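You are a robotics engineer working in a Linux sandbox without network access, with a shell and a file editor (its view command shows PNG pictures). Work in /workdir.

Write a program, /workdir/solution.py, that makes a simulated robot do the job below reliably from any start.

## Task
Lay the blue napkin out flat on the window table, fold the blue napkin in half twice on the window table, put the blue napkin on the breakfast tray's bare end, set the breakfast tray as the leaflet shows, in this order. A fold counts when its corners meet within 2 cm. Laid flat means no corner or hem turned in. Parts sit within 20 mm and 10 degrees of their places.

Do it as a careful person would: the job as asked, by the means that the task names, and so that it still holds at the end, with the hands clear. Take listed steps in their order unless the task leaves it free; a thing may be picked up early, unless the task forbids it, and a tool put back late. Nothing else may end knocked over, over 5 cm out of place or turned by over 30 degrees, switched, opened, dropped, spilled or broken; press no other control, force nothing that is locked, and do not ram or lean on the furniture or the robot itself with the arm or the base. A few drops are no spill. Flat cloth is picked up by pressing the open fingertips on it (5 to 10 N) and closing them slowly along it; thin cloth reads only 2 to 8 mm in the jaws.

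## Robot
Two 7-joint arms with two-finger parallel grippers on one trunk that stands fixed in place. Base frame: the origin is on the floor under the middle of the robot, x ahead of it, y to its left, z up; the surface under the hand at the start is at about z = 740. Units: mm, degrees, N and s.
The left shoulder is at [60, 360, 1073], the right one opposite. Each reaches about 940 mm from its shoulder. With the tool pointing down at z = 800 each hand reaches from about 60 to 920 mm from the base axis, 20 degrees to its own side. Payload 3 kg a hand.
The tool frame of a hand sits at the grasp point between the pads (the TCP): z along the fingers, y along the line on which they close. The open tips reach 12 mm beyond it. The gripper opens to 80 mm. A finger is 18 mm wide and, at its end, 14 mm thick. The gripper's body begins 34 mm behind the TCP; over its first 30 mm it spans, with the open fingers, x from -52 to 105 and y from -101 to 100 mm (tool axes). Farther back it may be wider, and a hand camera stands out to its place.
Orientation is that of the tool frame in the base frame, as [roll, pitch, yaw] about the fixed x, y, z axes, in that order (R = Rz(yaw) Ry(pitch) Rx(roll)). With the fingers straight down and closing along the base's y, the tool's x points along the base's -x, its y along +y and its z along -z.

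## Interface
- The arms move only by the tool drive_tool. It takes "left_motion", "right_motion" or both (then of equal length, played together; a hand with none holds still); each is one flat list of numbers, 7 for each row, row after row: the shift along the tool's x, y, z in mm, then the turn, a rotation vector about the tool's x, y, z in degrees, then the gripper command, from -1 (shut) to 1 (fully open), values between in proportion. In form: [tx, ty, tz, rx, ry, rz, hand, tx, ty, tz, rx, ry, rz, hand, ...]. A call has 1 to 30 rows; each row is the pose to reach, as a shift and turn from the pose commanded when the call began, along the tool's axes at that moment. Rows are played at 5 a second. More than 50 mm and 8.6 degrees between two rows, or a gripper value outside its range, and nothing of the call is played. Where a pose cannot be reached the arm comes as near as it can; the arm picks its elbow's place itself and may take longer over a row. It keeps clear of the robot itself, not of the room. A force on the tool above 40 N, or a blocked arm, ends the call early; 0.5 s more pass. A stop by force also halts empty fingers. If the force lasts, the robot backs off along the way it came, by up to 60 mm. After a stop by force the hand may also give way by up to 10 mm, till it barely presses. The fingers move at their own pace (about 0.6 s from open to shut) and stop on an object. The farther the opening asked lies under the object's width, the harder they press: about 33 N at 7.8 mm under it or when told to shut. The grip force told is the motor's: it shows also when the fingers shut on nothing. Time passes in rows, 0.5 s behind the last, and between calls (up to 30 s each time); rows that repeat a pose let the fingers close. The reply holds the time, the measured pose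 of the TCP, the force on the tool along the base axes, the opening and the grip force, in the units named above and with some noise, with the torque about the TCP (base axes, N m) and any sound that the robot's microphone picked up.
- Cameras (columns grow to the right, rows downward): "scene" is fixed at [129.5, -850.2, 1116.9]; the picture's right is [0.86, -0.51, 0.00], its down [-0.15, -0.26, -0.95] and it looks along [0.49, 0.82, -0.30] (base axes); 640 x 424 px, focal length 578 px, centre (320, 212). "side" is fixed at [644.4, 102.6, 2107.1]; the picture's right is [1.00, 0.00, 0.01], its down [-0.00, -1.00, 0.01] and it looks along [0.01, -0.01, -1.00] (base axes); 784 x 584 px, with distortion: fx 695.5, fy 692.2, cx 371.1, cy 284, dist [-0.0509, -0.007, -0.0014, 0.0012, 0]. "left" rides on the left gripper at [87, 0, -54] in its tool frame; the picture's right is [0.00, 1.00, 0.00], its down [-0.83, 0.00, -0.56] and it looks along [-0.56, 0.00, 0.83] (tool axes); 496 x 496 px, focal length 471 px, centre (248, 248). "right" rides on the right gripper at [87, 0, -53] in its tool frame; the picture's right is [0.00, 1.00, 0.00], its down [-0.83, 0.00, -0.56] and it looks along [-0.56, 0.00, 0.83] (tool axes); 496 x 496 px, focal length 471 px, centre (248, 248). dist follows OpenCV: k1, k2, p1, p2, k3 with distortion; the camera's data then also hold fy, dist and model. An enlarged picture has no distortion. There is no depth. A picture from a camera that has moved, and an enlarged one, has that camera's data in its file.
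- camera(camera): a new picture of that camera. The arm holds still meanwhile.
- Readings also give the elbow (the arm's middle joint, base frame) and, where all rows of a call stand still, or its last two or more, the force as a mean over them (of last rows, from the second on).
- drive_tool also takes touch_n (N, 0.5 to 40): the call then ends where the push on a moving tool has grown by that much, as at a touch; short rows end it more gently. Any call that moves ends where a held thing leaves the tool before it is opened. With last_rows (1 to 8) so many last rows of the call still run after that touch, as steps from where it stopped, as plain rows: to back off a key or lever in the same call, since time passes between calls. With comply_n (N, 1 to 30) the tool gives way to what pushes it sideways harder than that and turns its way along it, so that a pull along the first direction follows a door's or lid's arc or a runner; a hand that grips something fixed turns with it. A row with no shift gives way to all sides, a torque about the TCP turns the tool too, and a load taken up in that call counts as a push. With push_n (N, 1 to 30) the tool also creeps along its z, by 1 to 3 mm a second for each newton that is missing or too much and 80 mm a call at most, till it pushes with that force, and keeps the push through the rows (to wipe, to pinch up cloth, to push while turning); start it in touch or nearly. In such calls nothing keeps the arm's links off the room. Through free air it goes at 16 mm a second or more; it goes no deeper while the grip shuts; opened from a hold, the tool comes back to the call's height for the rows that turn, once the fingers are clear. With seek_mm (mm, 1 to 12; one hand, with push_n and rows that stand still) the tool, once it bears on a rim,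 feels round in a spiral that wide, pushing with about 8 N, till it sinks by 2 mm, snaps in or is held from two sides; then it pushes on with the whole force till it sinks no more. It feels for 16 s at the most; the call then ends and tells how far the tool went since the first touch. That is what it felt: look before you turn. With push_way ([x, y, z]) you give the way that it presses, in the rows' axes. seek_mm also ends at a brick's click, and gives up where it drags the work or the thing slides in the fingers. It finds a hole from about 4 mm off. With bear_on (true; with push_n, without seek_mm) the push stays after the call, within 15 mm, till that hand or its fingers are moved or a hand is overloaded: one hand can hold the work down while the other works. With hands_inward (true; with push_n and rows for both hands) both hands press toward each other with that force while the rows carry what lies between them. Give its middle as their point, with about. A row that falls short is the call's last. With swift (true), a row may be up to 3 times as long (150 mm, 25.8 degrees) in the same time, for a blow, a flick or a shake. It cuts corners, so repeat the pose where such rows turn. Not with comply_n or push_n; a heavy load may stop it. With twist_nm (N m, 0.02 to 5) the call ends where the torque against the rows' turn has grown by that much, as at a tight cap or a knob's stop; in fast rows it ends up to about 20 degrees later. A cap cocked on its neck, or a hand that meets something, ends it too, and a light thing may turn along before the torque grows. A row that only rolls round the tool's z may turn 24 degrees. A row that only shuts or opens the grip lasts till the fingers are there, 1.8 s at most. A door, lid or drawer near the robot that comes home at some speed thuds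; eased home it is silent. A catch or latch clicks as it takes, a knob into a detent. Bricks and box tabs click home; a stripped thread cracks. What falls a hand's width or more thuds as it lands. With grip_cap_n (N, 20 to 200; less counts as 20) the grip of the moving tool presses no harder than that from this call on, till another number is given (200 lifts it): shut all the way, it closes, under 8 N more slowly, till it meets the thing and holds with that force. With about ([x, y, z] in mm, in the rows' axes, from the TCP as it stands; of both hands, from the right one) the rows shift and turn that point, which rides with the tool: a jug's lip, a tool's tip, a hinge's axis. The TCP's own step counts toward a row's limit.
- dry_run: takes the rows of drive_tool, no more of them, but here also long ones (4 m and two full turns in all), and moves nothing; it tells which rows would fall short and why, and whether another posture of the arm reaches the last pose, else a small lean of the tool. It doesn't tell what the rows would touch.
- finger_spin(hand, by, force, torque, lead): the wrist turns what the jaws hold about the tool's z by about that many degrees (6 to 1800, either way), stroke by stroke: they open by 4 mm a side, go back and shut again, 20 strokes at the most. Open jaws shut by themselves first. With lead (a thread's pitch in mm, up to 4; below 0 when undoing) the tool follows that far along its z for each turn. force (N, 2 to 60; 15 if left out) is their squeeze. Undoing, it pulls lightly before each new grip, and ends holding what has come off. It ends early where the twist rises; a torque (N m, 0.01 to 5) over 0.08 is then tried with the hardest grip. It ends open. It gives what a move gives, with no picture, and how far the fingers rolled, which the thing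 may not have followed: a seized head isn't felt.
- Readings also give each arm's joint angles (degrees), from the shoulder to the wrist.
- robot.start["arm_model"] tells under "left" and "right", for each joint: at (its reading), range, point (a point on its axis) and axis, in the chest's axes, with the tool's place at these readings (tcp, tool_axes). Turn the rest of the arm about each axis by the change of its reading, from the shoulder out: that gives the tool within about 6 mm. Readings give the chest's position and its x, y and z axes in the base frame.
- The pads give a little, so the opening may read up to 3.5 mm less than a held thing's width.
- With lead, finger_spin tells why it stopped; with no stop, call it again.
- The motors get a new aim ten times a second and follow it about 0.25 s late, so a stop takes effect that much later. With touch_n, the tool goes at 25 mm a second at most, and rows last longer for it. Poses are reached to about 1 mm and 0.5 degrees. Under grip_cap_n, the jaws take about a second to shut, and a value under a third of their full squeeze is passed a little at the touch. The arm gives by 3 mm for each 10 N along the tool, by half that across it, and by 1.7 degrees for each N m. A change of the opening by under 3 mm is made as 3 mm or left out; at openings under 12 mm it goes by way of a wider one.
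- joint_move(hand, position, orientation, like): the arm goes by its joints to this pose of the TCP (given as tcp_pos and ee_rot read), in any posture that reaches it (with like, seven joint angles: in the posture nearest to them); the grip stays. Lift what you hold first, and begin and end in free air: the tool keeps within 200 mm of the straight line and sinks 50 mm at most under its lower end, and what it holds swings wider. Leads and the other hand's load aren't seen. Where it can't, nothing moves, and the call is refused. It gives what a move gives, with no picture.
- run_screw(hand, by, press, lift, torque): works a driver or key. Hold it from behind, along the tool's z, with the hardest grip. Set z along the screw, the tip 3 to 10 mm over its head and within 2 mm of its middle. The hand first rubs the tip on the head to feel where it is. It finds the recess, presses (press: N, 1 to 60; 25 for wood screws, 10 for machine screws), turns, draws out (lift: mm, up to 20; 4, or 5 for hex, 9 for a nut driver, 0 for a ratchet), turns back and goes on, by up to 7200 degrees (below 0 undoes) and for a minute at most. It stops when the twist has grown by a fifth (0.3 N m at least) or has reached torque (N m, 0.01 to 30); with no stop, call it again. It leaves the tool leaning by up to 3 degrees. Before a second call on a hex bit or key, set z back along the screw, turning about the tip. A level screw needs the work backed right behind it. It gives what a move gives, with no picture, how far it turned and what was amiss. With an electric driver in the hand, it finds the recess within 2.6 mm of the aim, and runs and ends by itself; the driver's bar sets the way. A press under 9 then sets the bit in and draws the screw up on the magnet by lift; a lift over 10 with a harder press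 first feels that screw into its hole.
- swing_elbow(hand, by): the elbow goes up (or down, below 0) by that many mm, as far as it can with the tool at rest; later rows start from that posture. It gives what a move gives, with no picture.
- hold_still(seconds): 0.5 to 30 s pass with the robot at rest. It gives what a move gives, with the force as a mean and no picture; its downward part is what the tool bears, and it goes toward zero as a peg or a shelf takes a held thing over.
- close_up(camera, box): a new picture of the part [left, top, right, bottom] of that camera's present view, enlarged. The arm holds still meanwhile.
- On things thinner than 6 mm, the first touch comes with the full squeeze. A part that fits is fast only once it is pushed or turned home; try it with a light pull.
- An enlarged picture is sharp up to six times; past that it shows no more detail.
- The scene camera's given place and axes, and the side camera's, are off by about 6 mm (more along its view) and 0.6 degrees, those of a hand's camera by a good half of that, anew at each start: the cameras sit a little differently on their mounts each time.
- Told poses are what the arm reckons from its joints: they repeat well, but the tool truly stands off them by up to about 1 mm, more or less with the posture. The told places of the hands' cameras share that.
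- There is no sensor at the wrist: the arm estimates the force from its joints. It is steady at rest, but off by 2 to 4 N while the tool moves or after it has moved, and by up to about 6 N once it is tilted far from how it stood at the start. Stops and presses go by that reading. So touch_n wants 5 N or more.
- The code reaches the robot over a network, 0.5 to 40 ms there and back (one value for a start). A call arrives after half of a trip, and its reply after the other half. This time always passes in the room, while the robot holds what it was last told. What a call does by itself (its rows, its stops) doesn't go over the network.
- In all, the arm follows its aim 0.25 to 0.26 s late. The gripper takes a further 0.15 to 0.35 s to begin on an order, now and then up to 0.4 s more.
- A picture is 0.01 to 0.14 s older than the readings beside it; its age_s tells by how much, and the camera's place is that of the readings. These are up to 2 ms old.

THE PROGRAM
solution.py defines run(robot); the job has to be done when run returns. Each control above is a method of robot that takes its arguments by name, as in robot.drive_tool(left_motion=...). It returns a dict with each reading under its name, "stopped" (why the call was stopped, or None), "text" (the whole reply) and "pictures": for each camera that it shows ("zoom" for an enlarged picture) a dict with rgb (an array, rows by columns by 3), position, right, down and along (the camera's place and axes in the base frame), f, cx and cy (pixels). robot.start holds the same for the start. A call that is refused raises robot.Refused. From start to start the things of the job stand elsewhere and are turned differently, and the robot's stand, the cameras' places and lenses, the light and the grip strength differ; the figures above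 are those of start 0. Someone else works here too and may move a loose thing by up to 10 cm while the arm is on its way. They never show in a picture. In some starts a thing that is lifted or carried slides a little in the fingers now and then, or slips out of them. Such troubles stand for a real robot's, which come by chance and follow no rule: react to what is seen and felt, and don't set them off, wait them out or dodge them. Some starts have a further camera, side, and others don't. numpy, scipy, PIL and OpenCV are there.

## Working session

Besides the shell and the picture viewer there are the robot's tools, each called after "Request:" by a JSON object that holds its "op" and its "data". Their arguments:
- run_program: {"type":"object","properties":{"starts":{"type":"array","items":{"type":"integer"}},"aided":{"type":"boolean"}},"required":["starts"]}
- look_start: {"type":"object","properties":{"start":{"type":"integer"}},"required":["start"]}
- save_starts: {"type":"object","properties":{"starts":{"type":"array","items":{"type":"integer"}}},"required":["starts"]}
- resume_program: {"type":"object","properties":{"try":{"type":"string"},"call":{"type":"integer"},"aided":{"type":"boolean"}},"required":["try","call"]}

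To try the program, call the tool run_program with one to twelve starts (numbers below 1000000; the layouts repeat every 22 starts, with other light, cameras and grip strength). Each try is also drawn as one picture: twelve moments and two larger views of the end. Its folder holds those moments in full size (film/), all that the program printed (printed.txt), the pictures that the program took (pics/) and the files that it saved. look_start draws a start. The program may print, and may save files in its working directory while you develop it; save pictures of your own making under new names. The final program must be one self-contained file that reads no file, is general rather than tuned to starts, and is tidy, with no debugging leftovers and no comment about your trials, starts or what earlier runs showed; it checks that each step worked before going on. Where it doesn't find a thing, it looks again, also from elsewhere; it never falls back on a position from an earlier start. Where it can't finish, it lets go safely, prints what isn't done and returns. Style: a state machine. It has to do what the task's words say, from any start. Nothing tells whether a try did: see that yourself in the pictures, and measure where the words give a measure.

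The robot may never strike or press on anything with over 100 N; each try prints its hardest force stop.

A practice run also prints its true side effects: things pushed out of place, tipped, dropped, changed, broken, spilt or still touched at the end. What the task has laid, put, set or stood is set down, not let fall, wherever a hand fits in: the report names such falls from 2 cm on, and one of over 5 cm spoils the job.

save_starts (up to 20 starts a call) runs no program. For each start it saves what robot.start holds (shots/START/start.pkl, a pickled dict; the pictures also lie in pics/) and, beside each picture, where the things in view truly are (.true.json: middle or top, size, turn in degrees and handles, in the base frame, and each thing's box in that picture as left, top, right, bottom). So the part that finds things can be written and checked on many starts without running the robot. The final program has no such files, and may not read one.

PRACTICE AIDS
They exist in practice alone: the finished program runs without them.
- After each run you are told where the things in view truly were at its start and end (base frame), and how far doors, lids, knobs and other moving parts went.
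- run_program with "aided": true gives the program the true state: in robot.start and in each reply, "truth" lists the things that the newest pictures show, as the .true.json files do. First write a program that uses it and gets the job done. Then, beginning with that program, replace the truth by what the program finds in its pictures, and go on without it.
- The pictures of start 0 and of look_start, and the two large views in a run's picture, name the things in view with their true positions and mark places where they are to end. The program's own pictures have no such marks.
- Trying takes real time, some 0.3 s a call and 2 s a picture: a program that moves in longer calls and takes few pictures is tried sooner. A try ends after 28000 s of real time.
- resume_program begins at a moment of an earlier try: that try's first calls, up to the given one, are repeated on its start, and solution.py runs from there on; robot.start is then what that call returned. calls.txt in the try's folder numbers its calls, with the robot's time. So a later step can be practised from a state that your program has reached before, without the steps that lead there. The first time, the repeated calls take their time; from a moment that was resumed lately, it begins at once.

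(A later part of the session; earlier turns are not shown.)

```bash
cd /workdir && cat src/c_cloth.py
```

```text
# ---------------------------------------------------------------- seeing the napkin

CLOTH = 325.0
Spot = namedtuple("Spot", "point inward")


class Hem(namedtuple("Hem", "left right inward")):
    """A straight stretch of the napkin's rim; its ends are named as seen from the robot."""

    @property
    def length(self):
        return norm(self.left - self.right)


class Outline(TopView):
    """The napkin's outline on a level surface."""

    def __init__(self, view, low, high, z):
        super().__init__(view, low, high, z)
        smooth = cv2.GaussianBlur(view.rgb.astype(np.float32), (0, 0), 0.8)
        self.blueness = self.sample((smooth[..., 2] - smooth[..., 0]) / (smooth.sum(2) + 30))
        values = self.blueness[self.seen]
        if (values > 0.08).sum() < 1500 or (values < 0).sum() < 1500:
            raise Setback("the napkin is not in sight")
        level = np.clip((np.percentile(values[values > 0.08], 70) + np.median(values[values < 0])) / 2, 0.01, 0.09)
        blue = cv2.morphologyEx(((self.blueness > level) & self.seen).astype(np.uint8), cv2.MORPH_OPEN, disc(2))
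        joined = cv2.morphologyEx(np.pad(blue, 20), cv2.MORPH_CLOSE, disc(15))[20:-20, 20:-20]
        self.mask = ndimage.binary_fill_holes(largest_patch(joined))
        self.points = self.xy[self.mask]
        if len(self.points) < 2500:
            raise Setback("the napkin is not in sight")
        self.contour = cv2.findContours(self.mask.astype(np.uint8), cv2.RETR_EXTERNAL, cv2.CHAIN_APPROX_NONE)[0][0]
        self.rim = self.contour[:, 0, ::-1] + self.low
        clear = cv2.erode(np.pad(self.seen.astype(np.uint8), 1), disc(4))[1:-1, 1:-1]
        self.sure = self.value(clear, self.rim) > 0

    def wedge(self, tip, radius=24.0):
        """The outline's angle at a point of its rim, and the direction into the cloth."""
        offsets = self.points - tip
        near = offsets[np.hypot(*offsets.T) < radius]
        return 360 * len(near) / (np.pi * radius ** 2), unit(near.mean(0) if len(near) else offsets.mean(0))

    def spot(self, point, radius=24.0):
        return Spot(point, self.wedge(point, radius)[1])

    def tips(self):
        """The outline's tips, those most like a corner first."""
        kernel = disc(22).astype(np.float32)
        share = cv2.filter2D(self.mask.astype(np.float32), -1, kernel / kernel.sum(), borderType=cv2.BORDER_CONSTANT)
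        rim = self.rim[self.sure]
        angles, found = 360 * self.value(share, rim), []
        for i in np.argsort(angles):
            if angles[i] < 150 and all(norm(rim[i] - rim[j]) > 35 for j in found):
                found.append(i)
        return [self.spot(rim[i]) for i in sorted(found, key=lambda i: abs(angles[i] - 75))]

    def hems(self):
        """The straight stretches of the rim that run with the napkin's stripes, the longest first."""
        slopes = (cv2.Sobel(self.blueness, cv2.CV_32F, 0, 1) + 1j * cv2.Sobel(self.blueness, cv2.CV_32F, 1, 0))[self.mask]
        vertices = cv2.approxPolyDP(self.contour, 5, True)[:, 0, ::-1] + self.low
        found = []
        for a, b in zip(vertices, np.roll(vertices, -1, 0)):
            if norm(b - a) < 70:
                continue
            run = np.array([a, (a + b) / 2, b])
            for _ in range(2):
                middle = run.mean(0)
                along = np.linalg.svd(run - middle, full_matrices=False)[2][0]
                beside = np.abs((self.rim - middle) @ across(along))
                start = np.argmin(np.hypot(*(self.rim - middle).T))
                order = np.roll(np.arange(len(beside)), -start)
                close = (beside < 9)[order] & self.sure[order]
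                run = self.rim[order[np.minimum.accumulate(close) | np.minimum.accumulate(close[::-1])[::-1]]]
                if len(run) < 50:
                    break
            else:
                inward = across(along) * np.sign(self.wedge(self.rim[start])[1] @ across(along))
                along = across(inward) * (1 if inward[0] > -0.55 else -1)
                reach, inset = (run - middle) @ along, (run - middle) @ inward
                depth, place = (self.points - middle) @ inward, (self.points - middle) @ along
                band = slopes[(depth > 8) & (depth < 70) & (place > reach.min() + 8) & (place < reach.max() - 8)]
                band = band / complex(*along)
                with_stripes = (band ** 4 / (np.abs(band) ** 2 + 1e-9)).real.sum() / ((np.abs(band) ** 2).sum() + 1e-9)
                if with_stripes > 0.45:
                    found.append(Hem(run[np.argmax(reach - 0.5 * inset)], run[np.argmin(reach + 0.5 * inset)], inward))
        found.sort(key=lambda hem: -hem.length)
        return [hem for i, hem in enumerate(found) if all(hem.inward @ other.inward < 0.95 for other in found[:i])]


class Sheet:
    """The rectangle that the napkin covers: `along` is its axis nearest to x, `size` its usual
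    extents along and across that axis and `span` its greatest."""

    def __init__(self, outline):
        box = cv2.boxPoints(cv2.minAreaRect(outline.points.astype(np.float32))).astype(float)
        self.along = heading(wrap(azimuth(box[1] - box[0]), 90))
        self.axes = np.array([self.along, across(self.along)])
        self.local = outline.points @ self.axes.T
        self.bounds = np.array([self.extent(axis, self.local) for axis in (0, 1)])
        self.centre, self.size = self.bounds.mean(1) @ self.axes, self.bounds[:, 1] - self.bounds[:, 0] + 1
        self.span = np.ptp(self.local, axis=0) + 1
        self.whole = bool(outline.sure.mean() > 0.98)
        rim = outline.rim @ self.axes.T
        self.dent = float(np.minimum(rim - self.bounds[:, 0], self.bounds[:, 1] - rim).min(1).max())
        corners = [outline.points[np.argmax(self.local @ way)] for way in ((-1, -1), (1, -1), (1, 1), (-1, 1))]
        self.sides = [norm(corners[i] - corners[i - 1]) for i in range(4)]
        self.diagonals = [norm(corners[i] - corners[i + 2]) for i in range(2)]

    @staticmethod
    def extent(axis, local):
        """Where most lines of points along that axis begin and end."""
        lines = np.round(local[:, 1 - axis]).astype(int)
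        return vec(*(np.median(extreme(local[:, axis], lines, np.unique(lines))) for extreme in (ndimage.minimum, ndimage.maximum)))

    def middle_of(self, side):
        """The middle of the left (1) or the right (-1) edge."""
        x = self.extent(0, self.local[np.abs(self.local[:, 1] - self.bounds[1, int(side > 0)]) < 55]).mean()
        y = self.extent(1, self.local[np.abs(self.local[:, 0] - x) < 45])[int(side > 0)]
        return vec(x, y) @ self.axes

    def is_flat(self):
        return (self.whole and self.size.min() > CLOTH - 12 and min(self.sides) > CLOTH - 18
                and self.dent < 14 and sum(self.diagonals) > 2 * 2 ** 0.5 * CLOTH - 30)

    def is_strip(self):
        return self.whole and CLOTH - 20 < self.size[0] and (self.span < (CLOTH + 22, CLOTH / 2 + 18)).all() and self.size[1] > CLOTH / 2 - 12

    def is_square(self):
        return self.whole and self.size.min() > CLOTH / 2 - 14 and self.span.max() < CLOTH / 2 + 24
```

```bash
cd /workdir && cat src/e_table.py
```

```text
# ---------------------------------------------------------------- the workplace

class Workplace:
    """What is known of the table: its front edge, the tray with its mats, and the crockery."""

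    BOARD = 22.0

    def __init__(self, arms):
        self.arms = arms
        self.tray = None
        self.mats = {}
        self.things = {}
        self.edge = self.middle = self.far = None

    def lookout(self, hand):
        """Where a hand waits out of the way, with its side of the table in view."""
        if self.tray is None:
            return Pose((450, 330 * SIDE[hand], 1150))
        return Pose((490, self.tray.centre[1] - 10, 1100) if hand == "left" else (470, self.middle - 320, 1120))

    def approach(self, goals, opening):
        """Takes empty hands to their goals by a way above everything on the table."""
        arms, routes = self.arms, {}
        for hand, goal in goals.items():
            here = arms.pose(hand)
            safe = TABLE + 115 if norm((goal.p - here.p)[:2]) > 40 else 0
            routes[hand] = [here.raised(max(0, safe - here.p[2])), goal.raised(max(0, safe - goal.p[2])), goal]
        turns = [list(routes)]
        if len(routes) == 2 and not all(map(arms.apart, *arms.rows_along(routes, 220, 0).values())):
            turns = [[hand] for hand in sorted(routes, key=lambda hand: -goals[hand].p[0] - arms.pose(OTHER[hand]).p[0])]
        for hands in turns:
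            arms.move({hand: routes[hand] for hand in hands}, opening=dict.fromkeys(hands, opening))

    def withdraw(self, *hands, **poses):
        self.approach({hand: poses.get(hand) or self.lookout(hand) for hand in hands}, 80)

    def clearance(self, pose, openings, obstacles, load=None):
        """The least distance from a hand at any of the openings, and from what it carries, to the things around."""
        body = pose.carry(HAND_BODY)
        points = np.vstack([body] + [pose.carry(finger(opening, side)) for opening in openings for side in (-1, 1)])
        floor = np.where(body[:, 0] < self.edge - 12, 0, TABLE + np.where(body[:, 1] < self.middle - 165, self.BOARD, 8))
        room = min((body[:, 2] - floor).min(), self.far + 10 - points[:, 0].max(), self.tray.rim_gap(points))
        if load:
            points = np.vstack([points, load.points()])
        return min([room] + [thing.gap(points) for thing in obstacles])

    def floor(self, xy):
        return Tray.FLOOR if self.tray.covers(xy) else TABLE

    @property
    def lane(self):
        """The middle of the free part of the table between the crockery and the tray."""
        crockery = max([self.middle - 185] + [thing.place[1] + thing.shape.radius for thing in self.others()])
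        return min((crockery + self.tray.low[1]) / 2, self.middle + 25)

    def see_tray(self):
        view = self.arms.look("left")
        tray = Tray(view)
        if not (300 < tray.length < 430 and 200 < tray.width < 300):
            raise Setback("the tray is not wholly in sight")
        self.tray = tray
        return view

    def see_edge(self, view):
        """The table's front edge: where the dark floor gives way to the light top."""
        top = TopView(view, (380, self.tray.low[1] - 100), (self.tray.low[0] - 8, self.tray.high[1]), TABLE)
        light = np.median(top.sample(view.channels[..., 0]), 1)
        rise = (light[8:] - light[:-8]) * top.seen.mean(1).round()[:-8]
        self.edge = float(top.xy[np.argmax(rise) + 8, 0, 0])
        self.middle, self.far = self.tray.low[1] - 200, self.tray.high[0] + 35

    def mat_area(self):
        return np.vstack([at(self.tray.point((x, y)), z) for x, y, z in block((-5, 200), (-135, 135), (TABLE, TABLE + 80))])

    def see_mats(self):
        """The leaflet puts the bowl on the big mat, the egg cup on the small mat at the tray's end
        and the butter pot on the other."""
        view = self.arms.look("left", self.mat_area())
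        big, small = ([mat for mat in shape.search(view, self.tray.low, self.tray.high, Tray.FLOOR, sink=0.5, tilting=0)
                       if mat.score > 0.42] for shape in (BIG_MAT, SMALL_MAT))
        if len(big) < 1 or len(small) < 2:
            raise Setback("the mats are not all in sight")
        inner, outer = sorted((self.tray.local(mat.place[:2]) for mat in small[:2]), key=lambda local: local[0])
        self.mats = {BOWL: self.tray.local(big[0].place[:2]), CUP: outer, POT: inner}

    def see_crockery(self, hand, low, high, shapes):
        """Looks for the shapes in an area; gives those that are found."""
        view = self.arms.look(hand, block((low[0], high[0]), (low[1], high[1]), (TABLE, TABLE + 50)))
        choices = []
        for shape in shapes:
            known = self.things.get(shape)
            again = known and shape.fit(view, known.state, play=3)
            still_there = again and again.score > max(0.45, min(known.score, 0.7) - 0.12)
            choices.append([again] if still_there else shape.search(view, low, high, TABLE + 6))
        found = tell_apart(choices)
        self.things.update(found)
        log('crockery', *[show(t) for t in found.values()]) #D
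        return found

    def board_area(self):
        return vec(self.edge, self.middle - 530), vec(self.far - 20, self.middle - 110)

    def others(self, *shapes):
        return [thing for shape, thing in self.things.items() if shape not in shapes]


# ---------------------------------------------------------------- handling the crockery

Grip = namedtuple("Grip", "height radius wall opening width force")
GRIPS = {
    BOWL: Grip(height=52, radius=49.4, wall=9, opening=36, width=3.5, force=200),
    CUP: Grip(height=41, radius=0, wall=0, opening=68, width=48, force=200),
    EGG: Grip(height=30, radius=0, wall=0, opening=62, width=42, force=20),
    POT: Grip(height=35, radius=0, wall=0, opening=70, width=50, force=200),
    LID: Grip(height=29, radius=0, wall=0, opening=38, width=17, force=200),
}
SEATS = {EGG: (CUP, 19.0), LID: (POT, 34.0)}


class Hold:
    """A thing and the pose of the hand that has it."""

    def __init__(self, pose, thing):
        self.pose, self.thing = pose, thing

    def thing_at(self, pose):
        turn = pose.axes @ self.pose.axes.T
        return Thing(self.thing.shape, (*(pose.p + turn @ (self.thing.place - self.pose.p)), *slope(turn @ self.thing.up)))

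    def pose_for(self, goal, yaw_change):
        """The pose that makes the thing stand like `goal`."""
        turn = goal.axes @ spin(yaw_change) @ self.thing.axes.T
        return Pose.from_axes(goal.place + turn @ (self.pose.p - self.thing.place), turn @ self.pose.axes,
                              self.pose.yaw + yaw_change)


class Handler:
    """Picks up, carries and sets down crockery with one hand."""

    HOVER = 55.0

    def __init__(self, hand, workplace):
        self.hand, self.place, self.arms = hand, workplace, workplace.arms

    def move(self, *route, **options):
        return self.arms.move({self.hand: route}, **options)

    def clearance(self, pose, opening, obstacles, load=None):
        body = pose.carry(HAND_BODY)
        points = np.vstack([body] + [pose.carry(finger(opening, side)) for side in (-1, 1)])
        room = min(body[:, 2].min() - Tray.RIM, points[:, 2].min() - TABLE, self.place.far - points[:, 0].max() + 10)
        if load:
            points = np.vstack([points, load.points()])
        return min([room] + [thing.gap(points) for thing in obstacles])

    def awkwardness(self, pose, shape, obstacles):
        """Infinite for a pose out of reach; large where the hand comes near to something."""
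        arms, hand = self.arms, self.hand
        if not (arms.reachable(hand, pose) and arms.reachable(hand, pose.raised(self.HOVER))):
            return np.inf
        room = self.clearance(pose, GRIPS[shape].opening, obstacles)
        roll = abs(pose.yaw - arms.bearing(hand, pose.p) + 20 * SIDE[hand])
        return max(0, 14 - room) ** 2 / 14 + 0.1 * norm(pose.lean) + 0.01 * roll

    def grasps(self, thing):
        grip, bearing = GRIPS[thing.shape], self.arms.bearing(self.hand, thing.place)
        for yaw in 15.0 * (round(bearing / 15) - SIDE[self.hand] * np.arange(-7, 13)):
            forward = heading(yaw) * np.sign(heading(yaw) @ heading(bearing))
            for slant, side in itertools.product((0, 7, 14, 20, 27), (-1, 1) if grip.radius else (0,)):
                radial = heading(yaw + 90) * side
                local = Pose(at(radial * grip.radius, grip.height - thing.shape.level), yaw, forward * slant - radial * grip.wall)
                yield Pose.from_axes(thing.place + thing.axes @ local.p, thing.axes @ local.axes, yaw)

    def setting(self, hold, goal, yaw_changes=(0, -30, 30, -60, 60, -100, 100, -150, 150)):
        """The best pose in which to set the held thing down like `goal`, and its cost."""
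        shape = goal.shape
        obstacles = self.place.others(shape, SEATS.get(shape, (None,))[0])
        poses = [(hold.pose_for(goal, change), change) for change in yaw_changes]
        return min(((self.awkwardness(pose, shape, obstacles) + 0.01 * abs(change), pose) for pose, change in poses),
                   key=lambda choice: choice[0])

    def plan(self, thing, goal, near=None):
        """The grasp that serves best for both ends of the way, or None."""
        obstacles = self.place.others(thing.shape, SEATS.get(thing.shape, (None,))[0] if norm(thing.place - goal.place) < 20 else None)
        choices = [(self.awkwardness(pose, thing.shape, obstacles) + (0.05 * abs(pose.yaw - near.yaw) if near else 0), pose)
                   for pose in self.grasps(thing)]
        best, least = None, 40.0
        for cost, pose in sorted(choices, key=lambda choice: choice[0]):
            if cost < least:
                cost += self.setting(Hold(pose, thing), goal)[0]
                if cost < least:
                    best, least = pose, cost
        log('plan', self.hand, best and I([*best.p, best.yaw, *best.lean]), round(least, 1)) #D
        return best

    def see(self, view, thing):
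        """The thing in a close picture, at its expected place or moved."""
        shape = thing.shape
        fits = [shape.fit(view, thing.state, play=5, sink=12)]
        if fits[0].score < 0.55:
            floor = np.clip(thing.at_height(0)[2], TABLE + 6, None)
            fits += shape.search(view, thing.place[:2] - 110, thing.place[:2] + 110, floor)
        fits = [fit for fit in fits if all(norm(fit.place - other.place) > 22 for other in self.place.others(shape))]
        best = max(fits, key=lambda fit: fit.score, default=None)
        log('see', show(best)) #D
        if best is None or best.score < 0.4:
            del self.place.things[shape]
            raise Setback(f"the {shape.name} is not where it was")
        self.place.things[shape] = best
        return best

    def pick(self, shape, goal):
        arms, hand, grip = self.arms, self.hand, GRIPS[shape]
        thing, grasp = self.place.things[shape], None
        for _ in range(4):
            aimed, grasp = grasp, self.plan(thing, goal, grasp)
            if grasp is None:
                raise Setback(f"there is no room to grasp the {shape.name}")
            if aimed and norm(aimed.p - grasp.p) < 14 and norm(aimed.axes - grasp.axes) < 0.3:
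                break
            hover, here = grasp.moved(thing.up * self.HOVER), arms.pose(hand)
            safe = max(TABLE + 115, hover.p[2] + 10)
            self.move(here.raised(max(0, safe - here.p[2])), hover.raised(safe - hover.p[2]), hover, opening={hand: 80})
            thing = self.see(arms.look(hand), thing)
        self.move(grasp.moved(thing.up * 42), opening={hand: grip.opening}, dwell=1, grip_cap_n=grip.force)
        if self.move(grasp, ease=0, touch_n=9) and norm(arms.pose(hand).p - grasp.p) > 4:
            self.move(arms.pose(hand).moved(thing.up * self.HOVER))
            raise Setback(f"the fingers met something at the {shape.name}")
        arms.grip([hand], [grip.width + 6, 0, 0])
        log('grasped', shape.name) #D
        if not self.has(shape):
            self.let_go(shape)
            raise Setback(f"the {shape.name} was missed")
        lateral = arms.pose(hand).axes[:, 1]
        shift = 0 if grip.radius else lateral * ((arms.pose(hand).p - thing.at_height(grip.height)) @ lateral)
        return Hold(arms.pose(hand), Thing(shape, (*(thing.place + shift), *thing.tilt)))

    def has(self, shape):
        width = GRIPS[shape].width
        return max(0.6, width - 7) < self.arms.width(self.hand) < width + 5

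    def let_go(self, shape):
        arms, grip = self.arms, GRIPS[shape]
        arms.grip([self.hand], [grip.width + 4, grip.width + 4, grip.opening])
        self.move(arms.pose(self.hand).raised(self.HOVER), speed=120, grip_cap_n=200)

    def check(self, shape):
        if not self.has(shape):
            self.place.things.pop(shape, None)
            raise Setback(f"the {shape.name} has slipped out")

    def carry(self, hold, goal, rise):
        """Brings the thing to `rise` mm over its goal, as low as the things between allow."""
        shape, start = goal.shape, hold.pose
        end = self.setting(hold, goal)[1]
        for level in TABLE + np.arange(36, 150, 12):
            lifted = start.raised(max(16, level - hold.thing.points()[:, 2].min()))
            over = end.raised(max(rise, level - goal.at_height(0)[2]))
            way = [lifted.toward(over, t) for t in np.linspace(0.08, 0.92, 20)]
            if min(self.clearance(pose, GRIPS[shape].width, self.place.others(shape), hold.thing_at(pose)) for pose in way) > 11:
                break
        log('carry level', level) #D
        self.move(lifted, over, speed=150, ease=2)
        self.check(shape)

    def see_held(self, view, hold):
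        """The hold as the picture shows it, in case the thing has slid down or swung in the fingers."""
        pose = self.arms.pose(self.hand)
        expected = hold.thing_at(pose)
        states = []
        for slide, swing in itertools.product(np.arange(-2, 12.1, 0.5), range(-24, 25, 2)):
            turn = Rotation.from_rotvec(pose.axes[:, 1] * swing, degrees=True).as_matrix()
            states.append((*(pose.p + turn @ (expected.place - pose.p - vec(0, 0, slide))), *slope(turn @ expected.up)))
        states = np.array(states)
        scores = expected.shape.match(view, states, 3.0)
        near = (np.hypot(*(states[:, 3:] - expected.tilt).T) < 5) & (np.abs(states[:, 2] - expected.place[2]) < 2.1)
        seen = Thing(expected.shape, states[np.argmax(scores)], scores.max())
        log('held', show(seen), 'expected', show(expected), round(scores[near].max(), 2)) #D
        return Hold(pose, seen if seen.score > max(0.4, scores[near].max() + 0.12) else expected)

    def put(self, hold, goal, support=None):
        arms, hand, shape = self.arms, self.hand, goal.shape
        self.carry(hold, goal, 48 if support else 25)
        view = arms.look(hand)
        hold = self.see_held(view, hold)
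        if support:
            view.hide(hold.thing.points())
            goal = self.seat(shape, self.see(view, support))
        end = self.setting(hold, goal, (0, -15, 15, -30, 30))[1]
        self.move(end.raised(25 if support else 15), end.raised(12), speed=80)
        self.check(shape)
        self.move(end.raised(-2), speed=10, ease=0, touch_n=6)
        log('down', shape.name, round(arms.pose(hand).p[2] - end.p[2], 1)) #D
        self.place.things[shape] = hold.thing_at(arms.pose(hand))
        self.let_go(shape)
        log('put', show(self.place.things[shape])) #D

    @staticmethod
    def seat(shape, support):
        return Thing(shape, (*support.at_height(SEATS[shape][1] + shape.level), *support.tilt))
```

```bash
cd /workdir && cat src/f_drape.py
```

```text
# ---------------------------------------------------------------- handling the napkin

class Pair:
    """Both hands as they hold the napkin, to be moved as one."""

    def __init__(self, arms, slack):
        self.poses = {hand: arms.pose(hand) for hand in HANDS}
        left, right = (self.poses[hand].p for hand in HANDS)
        self.middle, self.span = (left + right) / 2, norm(left - right) - slack
        self.angle = 90 + wrap(azimuth(left - right) - 90)

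    def station(self, middle, angle=90.0, lean=0.0):
        """Their poses about a new middle, with the line between them turned to `angle`."""
        spread = heading(angle) * min(16.0, max(0.0, 270 - self.span) / 4)
        return {hand: Pose(middle + at(heading(angle) * SIDE[hand] * self.span / 2, 0), pose.yaw + angle - self.angle,
                           vec(lean, 0) - SIDE[hand] * spread) for hand, pose in self.poses.items()}

    def swing(self, height, middle, angle=90.0, lean=0.0):
        """The stations that rise to `height` over the table and then lead to that middle and angle."""
        start = at(self.middle, TABLE + height)
        return [self.station(start + (middle - start) * t, self.angle + (angle - self.angle) * t, lean * t)
                for t in np.linspace(0, 1, 7)]


class Draper:
    """Pinches, lays out, folds and carries the napkin."""

    PRESS = 8.0
    JAWS, INSET = 48.0, 11.0

    def __init__(self, workplace):
        self.place, self.arms = workplace, workplace.arms

    def point(self, x, y, z):
        """A point given from the table's front edge, the middle of its free part and its top."""
        return vec(self.place.edge + x, self.place.lane + y, TABLE + z)

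    def outline(self, hand, z=TABLE + 1):
        place, view = self.place, self.arms.look(hand)
        if BOWL in place.things:
            bowl = place.things[BOWL]
            view.hide(bowl.place + 1.25 * (bowl.points() - bowl.place))
        outline = Outline(view, (place.edge - 12, place.middle - 270), (place.far + 30, place.tray.high[1] + 20), z)
        keep(outline, view) #D
        return outline

    def overview(self):
        """The napkin's outline, seen from over the free part of the table or else from over the tray."""
        self.place.withdraw(*HANDS, left=Pose(self.point(15, 10, 380)))
        try:
            outline = self.outline("left")
            if not self.place.tray.covers(outline.points.mean(0)):
                return outline
        except Setback:
            pass
        return self.tray_view()

    def tray_view(self):
        self.place.withdraw(*HANDS)
        return self.outline("left", Tray.FLOOR + 3)

    def watch(self):
        """The right hand's view of what trails from the left hand."""
        self.place.withdraw("right", right=Pose(self.point(15, -30, 360)))
        return self.outline("right")

    def stances(self, hand, point, closing, opening, turn=0.0):
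        """The poses, best first and with their costs, in which level fingertips close along `closing`
        at the point, and from which the hand can still turn by `turn` degrees."""
        arms, place, found = self.arms, self.place, []
        bearing = arms.bearing(hand, point)
        for yaw, slant in itertools.product(azimuth(closing) + np.arange(-450, 451, 180), np.arange(-40, 41, 4)):
            pose = Pose(at(point, place.floor(point) + 15), yaw, heading(yaw) * slant)
            pressed = pose.moved(6 * pose.axes[:, 2])
            if arms.reachable(hand, pressed) and all(arms.can_roll(hand, Pose(pose.p, yaw + turn + play)) for play in (-15, 15)):
                room = place.clearance(pose, np.linspace(0, opening, 3), place.others())
                if room > 4:
                    roll = abs(yaw + turn / 2 - bearing + 45 * SIDE[hand])
                    found.append((max(0, 14 - room) ** 2 / 14 + 0.005 * slant ** 2 + 0.01 * roll, pose))
        return sorted(found, key=lambda choice: choice[0])

    def best_pair(self, lefts, rights):
        """The cheapest of the stances of both hands that keep clear of each other, or None."""
        for (_, left), (_, right) in sorted(itertools.product(lefts, rights), key=lambda pair: pair[0][0] + pair[1][0]):
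            if self.arms.apart(left, right):
                return {"left": left, "right": right}
        return None

    def touch_down(self, poses, opening, force):
        arms = self.arms
        self.place.approach({hand: pose.raised(50) for hand, pose in poses.items()}, opening)
        arms.move({hand: [pose] for hand, pose in poses.items()}, speed=150)
        if any(norm(arms.pose(hand).p - pose.p) > 9 for hand, pose in poses.items()):
            raise Setback("a hand has not come down on the napkin")
        for rows in (4, 3):
            arms.grip(list(poses), [opening] * rows, push_n=force)
            if min(arms.force(hand)[2] for hand in poses) > force - 2:
                break

    def pinch(self, poses, opening, toward=None, force=PRESS):
        """Presses the open fingertips on the cloth and shuts them; with `toward`, the finger on that
        side stays where it is. Tells whether all the hands hold cloth."""
        arms = self.arms
        self.touch_down(poses, opening, force)
        widths = np.linspace(opening, 0, 5)[1:]
        shifts = {hand: at(toward[hand], 0) if toward else np.zeros(3) for hand in poses}
        rows = {hand: [arms.pose(hand).moved(shifts[hand] * (opening - width) / 2) for width in widths] for hand in poses}
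        arms.play(rows, {hand: list(widths) for hand in poses}, push_n=force)
        arms.move({hand: [arms.pose(hand).raised(25)] for hand in poses}, speed=120, ease=0)
        log('pinched', opening, hands(), cloth()) #D
        return self.holds(*poses)

    def holds(self, *hands):
        return all(self.arms.opening[hand] == 0 and self.arms.width(hand) > 0.6 for hand in hands)

    def carry(self, stations, speed=200.0, ease=1, dwell=0):
        """Takes the napkin through the stations, each a pose for every hand that holds it."""
        arms, hands = self.arms, list(stations[0])
        rows = arms.rows_along({hand: [station[hand] for station in stations] for hand in hands}, speed, ease)
        rows = {hand: poses + poses[-1:] * dwell for hand, poses in rows.items()}
        for _ in range(3):
            stop = arms.play(rows, {hand: [0] * len(rows[hand]) for hand in hands})
            if not self.holds(*hands):
                raise Setback("the napkin has slipped out")
            if not stop:
                return
            reached = np.argmin([norm(pose.p - arms.pose(hands[0]).p) for pose in rows[hands[0]]])
            rows = {hand: poses[reached:] for hand, poses in rows.items()}
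        raise Setback(f"the napkin has not come along: {stop}")

    def let_go(self, *hands, opening=40):
        self.arms.grip(hands, [opening / 2, opening])
        self.arms.move({hand: [self.arms.pose(hand).raised(60)] for hand in hands})

    def put_down(self):
        """Lays down whatever the hands still hold, on the free part of the table."""
        arms, holder = self.arms, next((hand for hand in HANDS if self.holds(hand)), None)
        if holder is None:
            return
        here = arms.pose(holder)
        if here.p[2] < TABLE + 60 and here.p[0] > self.place.edge + 20:
            self.let_go(*HANDS)
            return
        arms.grip([OTHER[holder]], [40])
        self.place.withdraw(OTHER[holder])
        route = [Pose(self.point(310, 50 * SIDE[holder], 45), -30 * SIDE[holder])]
        if here.p[0] < self.place.edge + 200:
            route = [here.placed(at(here.p, TABLE + 420)), Pose(self.point(40, 0, 400), route[0].yaw)] + route
        arms.move({holder: route})
        self.let_go(holder)

    def pinch_point(self, spot):
        return spot.point + spot.inward * (self.INSET + self.JAWS / 2)

    def pinch_rim(self, hand, spots, turn=0.0):
        """Pinches the rim at the first of the spots that the hand can get at; gives that spot,
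        or None after a miss."""
        other = self.arms.pose(OTHER[hand])
        for spot in spots:
            for _, pose in self.stances(hand, self.pinch_point(spot), spot.inward, self.JAWS, turn):
                if self.arms.apart(pose, other):
                    return spot if self.pinch({hand: pose}, self.JAWS, {hand: spot.inward}) else None
        raise Setback("no place on the napkin's rim can be pinched")

    def draw_out(self, twist):
        """Hangs the napkin from the left hand and draws it over the table's edge, so that a corner trails."""
        here = self.arms.pose("left")
        route = [here.raised(100), Pose(self.point(95, 0, 470), (here.yaw + twist - 90) / 2, (15, -10)),
                 Pose(self.point(-75, -20, 455), twist - 90), Pose(self.point(-75, -20, 290), twist - 90),
                 Pose(self.point(135, 0, 270), twist - 70), Pose(self.point(330, 215, 135), -40, (10, -25))]
        self.carry([{"left": pose} for pose in route[:2]], ease=2)
        self.carry([{"left": pose} for pose in route[2:]])

    def trailing_tip(self, outline):
        """The point of the outline farthest from the left hand, and its distance."""
        held = self.arms.pose("left").p
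        offsets = outline.points - held[:2]
        tip = outline.points[np.argmax(np.hypot(*offsets.T) * (offsets @ vec(0.6, 0.8) < 0))]
        return tip, norm(at(tip, TABLE) - held)

    def side_spots(self, outline, tip):
        """Spots on the hems that run from the trailing corner, those farthest up first."""
        held = self.arms.pose("left").p[:2]
        right_side, choices = -across(unit(held - tip)), []
        for hem in outline.hems():
            start, end = sorted((hem.left, hem.right), key=lambda point: norm(point - tip))
            along = unit(end - start)
            if norm(start - tip) < 35:
                choices += [(reach + 40 * (along @ right_side > 0), Spot(start + along * reach + hem.inward * 10, -along))
                            for reach in np.arange(hem.length - 5, 85, -30)]
        rim = outline.rim[outline.sure]
        for point in rim[np.abs(np.hypot(*(rim - tip).T) - 75) < 0.7]:
            aside, inward = (point - tip) @ right_side, outline.spot(point, 18).inward
            back = across(inward) * np.sign(across(inward) @ (tip - point))
            choices.append((abs(aside) + 15 * (aside > 0), Spot(point + inward * 11 - back * 33, back)))
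        return [spot for _, spot in sorted(choices, key=lambda choice: -choice[0]) if spot.point[0] > self.place.edge + 20]

    def open_up(self):
        """Lays the napkin with both hands and lets go with the right, so that a neighbour of the
        corner in the left hand trails."""
        arms, pair = self.arms, Pair(self.arms, slack=8)
        self.carry(pair.swing(130, self.point(60, 0, 310)), ease=2, dwell=1)
        end = pair.station(self.point(300, 0, 110), lean=15)
        self.carry([pair.station(self.point(x, 0, z)) for x, z in ((-45, 300), (-45, 190), (110, 160))] + [end], 180)
        log('opened', hands(), cloth()) #D
        arms.move({"right": [end["right"].moved(vec(0, 15, -45))]})
        arms.grip(["right"], [40])
        left = Pose(end["left"].p + vec(5, 20, 0), end["left"].yaw, (10, -28))
        arms.move({"right": [arms.pose("right").raised(70)], "left": [left]})

    def neighbour_spots(self, outline):
        """The tips that may be corners next to the one in the left hand, the likeliest first."""
        held = self.arms.pose("left").p
        tips = [(abs(norm(at(tip.point, TABLE) - held) - 285), tip) for tip in outline.tips()
                if tip.point[0] < held[0] - 110 and outline.wedge(tip.point)[0] < 130]
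        log('neighbours', [(I(t.point), round(norm(at(t.point, TABLE) - held))) for _, t in tips]) #D
        return [tip for miss, tip in sorted(tips, key=lambda choice: choice[0]) if miss < 60]

    def take_hem(self, outline, hem):
        """Pinches both ends of a hem, at a corner along its diagonal if that can be done; tells whether the
        hands can get at them."""
        along, choices, inward = unit(hem.left - hem.right), {hand: [] for hand in HANDS}, {}
        shares = (1.0, 0.5, 0.0) if along[1] > 0.7 and hem.length > 280 else (0.4, 0.0)
        for (hand, end), share in itertools.product(zip(HANDS, (hem.left, hem.right)), shares):
            slant = share * np.clip((180 - outline.wedge(end)[0]) / 90, 0, 1)
            spot = Spot(end - along * SIDE[hand] * 13 * (1 - slant), unit(hem.inward - along * SIDE[hand] * slant))
            for cost, pose in self.stances(hand, self.pinch_point(spot), spot.inward, self.JAWS, wrap(90 - azimuth(along))):
                choices[hand].append((cost + 4 * (1 - share), pose))
                inward[pose] = spot.inward
        poses = self.best_pair(*choices.values())
        if poses and not self.pinch(poses, self.JAWS, {hand: inward[pose] for hand, pose in poses.items()}):
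            raise Setback("the pinch has missed the napkin")
        return bool(poses)

    def hang(self, middle, lean):
        """Lifts the napkin with both hands and draws them apart till the hem between them is all but taut."""
        arms, pair, pulls = self.arms, Pair(self.arms, slack=14), []
        self.carry(pair.swing(130, middle, lean=lean), ease=2)
        while pair.span < CLOTH - 30 and not (len(pulls) > 1 and pulls[-1] - min(pulls) > 2.5):
            pair.span += 10
            self.carry([pair.station(middle, lean=lean)], ease=0, dwell=2)
            pulls.append((arms.force("right")[1] - arms.force("left")[1]) / 2)
        pair.span -= 8
        log('taut', round(pair.span), np.round(pulls, 1), hands(), cloth()) #D
        return pair

    def lay_away(self):
        """Draws the napkin by its far hem over the table's edge and lays it down."""
        pair = self.hang(self.point(110, 0, 345), 0)
        self.carry([pair.station(self.point(x, 0, z)) for x, z in ((-55, 335), (-55, 170), (125, 100), (305, 28))], speed=170)
        log('laid away', hands(), cloth()) #D
        self.let_go(*HANDS)

    def lay_toward(self):
        """Lays the napkin from the far side, and leaves the held hem hanging over the table's edge."""
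        pair = self.hang(self.point(200, 0, 345), 15)
        self.carry([pair.station(self.point(x, 0, z), lean=lean) for x, z, lean in
                    ((350, 330, 38), (345, 295, 38), (95, 55, 10), (-15, 28, 0))], speed=150)
        log('laid toward', hands(), cloth()) #D
        self.let_go(*HANDS)

    def slide(self, hem):
        """Presses on the napkin near its far hem and draws it from the table's edge to the middle."""
        arms, place, choices, ways = self.arms, self.place, {hand: [] for hand in HANDS}, {}
        along, middle = unit(hem.left - hem.right), (hem.left + hem.right) / 2
        for hand, depth, angle in itertools.product(HANDS, (50, 80, 110), range(0, 180, 20)):
            aside = SIDE[hand] * min(hem.length / 2 - 12, 120)
            goal = self.point(CLOTH + 19 - depth, aside, 0)
            way = at(goal[:2] - middle - along * aside - hem.inward * depth, 0)
            for cost, pose in self.stances(hand, goal, heading(angle), 0)[:3]:
                if all(place.clearance(pose.moved(-way * t), [0], place.others()) > 5 for t in (0.3, 0.6, 1)):
                    choices[hand].append((cost + depth / 15, pose))
                    ways[pose] = way
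        ends = self.best_pair(*choices.values())
        if ends is None:
            raise Setback("the hands cannot get at the napkin's far hem")
        log('slide', [I([*(p.p - ways[p]), p.yaw, *p.lean]) for p in ends.values()]) #D
        self.touch_down({hand: end.moved(-ways[end]) for hand, end in ends.items()}, 0, 10)
        count = int(max(norm(ways[end]) for end in ends.values()) / 14) + 1
        rows = {hand: [arms.pose(hand).moved(ways[end] * (i + 1) / count) for i in range(count)] for hand, end in ends.items()}
        arms.play(rows, dict.fromkeys(HANDS, [0] * count), push_n=10)
        log('slid', hands(), cloth()) #D
        arms.move({hand: [arms.pose(hand).raised(50)] for hand in HANDS})

    def take_middle(self, sheet, opening, insets, turn, bias=0.0, force=PRESS):
        """Pinches the middles of the sheet's left and right edges."""
        points = {hand: sheet.middle_of(SIDE[hand]) - across(sheet.along) * SIDE[hand] * insets[hand] + sheet.along * bias
                  for hand in HANDS}
        poses = self.best_pair(*(self.stances(hand, points[hand], sheet.along, opening, turn - azimuth(sheet.along)) for hand in HANDS))
        if poses is None:
            raise Setback("the hands cannot get at the napkin's middle")
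        log('middles', I(list(points.values())), [I([p.yaw, *p.lean]) for p in poses.values()], cloth()) #D
        if not self.pinch(poses, opening, force=force):
            raise Setback("the pinch has missed the napkin")

    def fold_once(self, sheet):
        """Lifts the napkin by its middle line, so that the halves hang together, and lays them down crosswise."""
        side = 1 if self.place.middle > 0 else -1
        self.take_middle(sheet, 56, dict(left=11, right=11), -90 * side)
        pair, angle = Pair(self.arms, slack=4), 90 - 90 * side
        self.carry(pair.swing(190, self.point(182, -90 * side, 190), angle, 10))
        self.carry([pair.station(self.point(182, y * side, z), angle, 10) for y, z in ((-75, 155), (55, 35), (100, 20))], 150)
        log('fold1 laid', hands(), cloth()) #D
        self.let_go(*HANDS, opening=30)

    def fold_again(self, sheet):
        """Lifts the strip by its middle line and lays it down away from the robot."""
        self.take_middle(sheet, 79, dict(left=13, right=15), 0, bias=-4, force=9)
        pair = Pair(self.arms, slack=2)
        self.carry([pair.station(at(pair.middle, TABLE + 185), pair.angle)], 120)
        self.carry([pair.station(self.point(x, 20, z)) for x, z in ((35, 195), (50, 155), (170, 43), (240, 27))], 120)
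        log('fold2 laid', hands(), cloth()) #D
        self.let_go(*HANDS)

    def shift(self, sheet, goal):
        """Carries the folded napkin by its far edge and lays it on the tray with its middle at `goal`."""
        along = self.place.tray.along
        stances = self.stances("left", sheet.centre + sheet.along * (sheet.size[0] / 2 - 24), sheet.along, 64)
        if not stances or not self.pinch({"left": stances[0][1]}, 64, force=9):
            raise Setback("the pinch has missed the napkin")
        here = self.arms.pose("left")
        yaw = here.yaw + azimuth(along) - azimuth(sheet.along)
        self.carry([{"left": here.raised(150)}], 120)
        self.carry([{"left": Pose(at(goal + along * x, Tray.FLOOR + z), yaw)}
                    for x, z in ((-105, 193), (-95, 153), (8, 48), (40, 25))], 130)
        log('shift laid', hands(), cloth()) #D
        self.let_go("left", opening=50)
```

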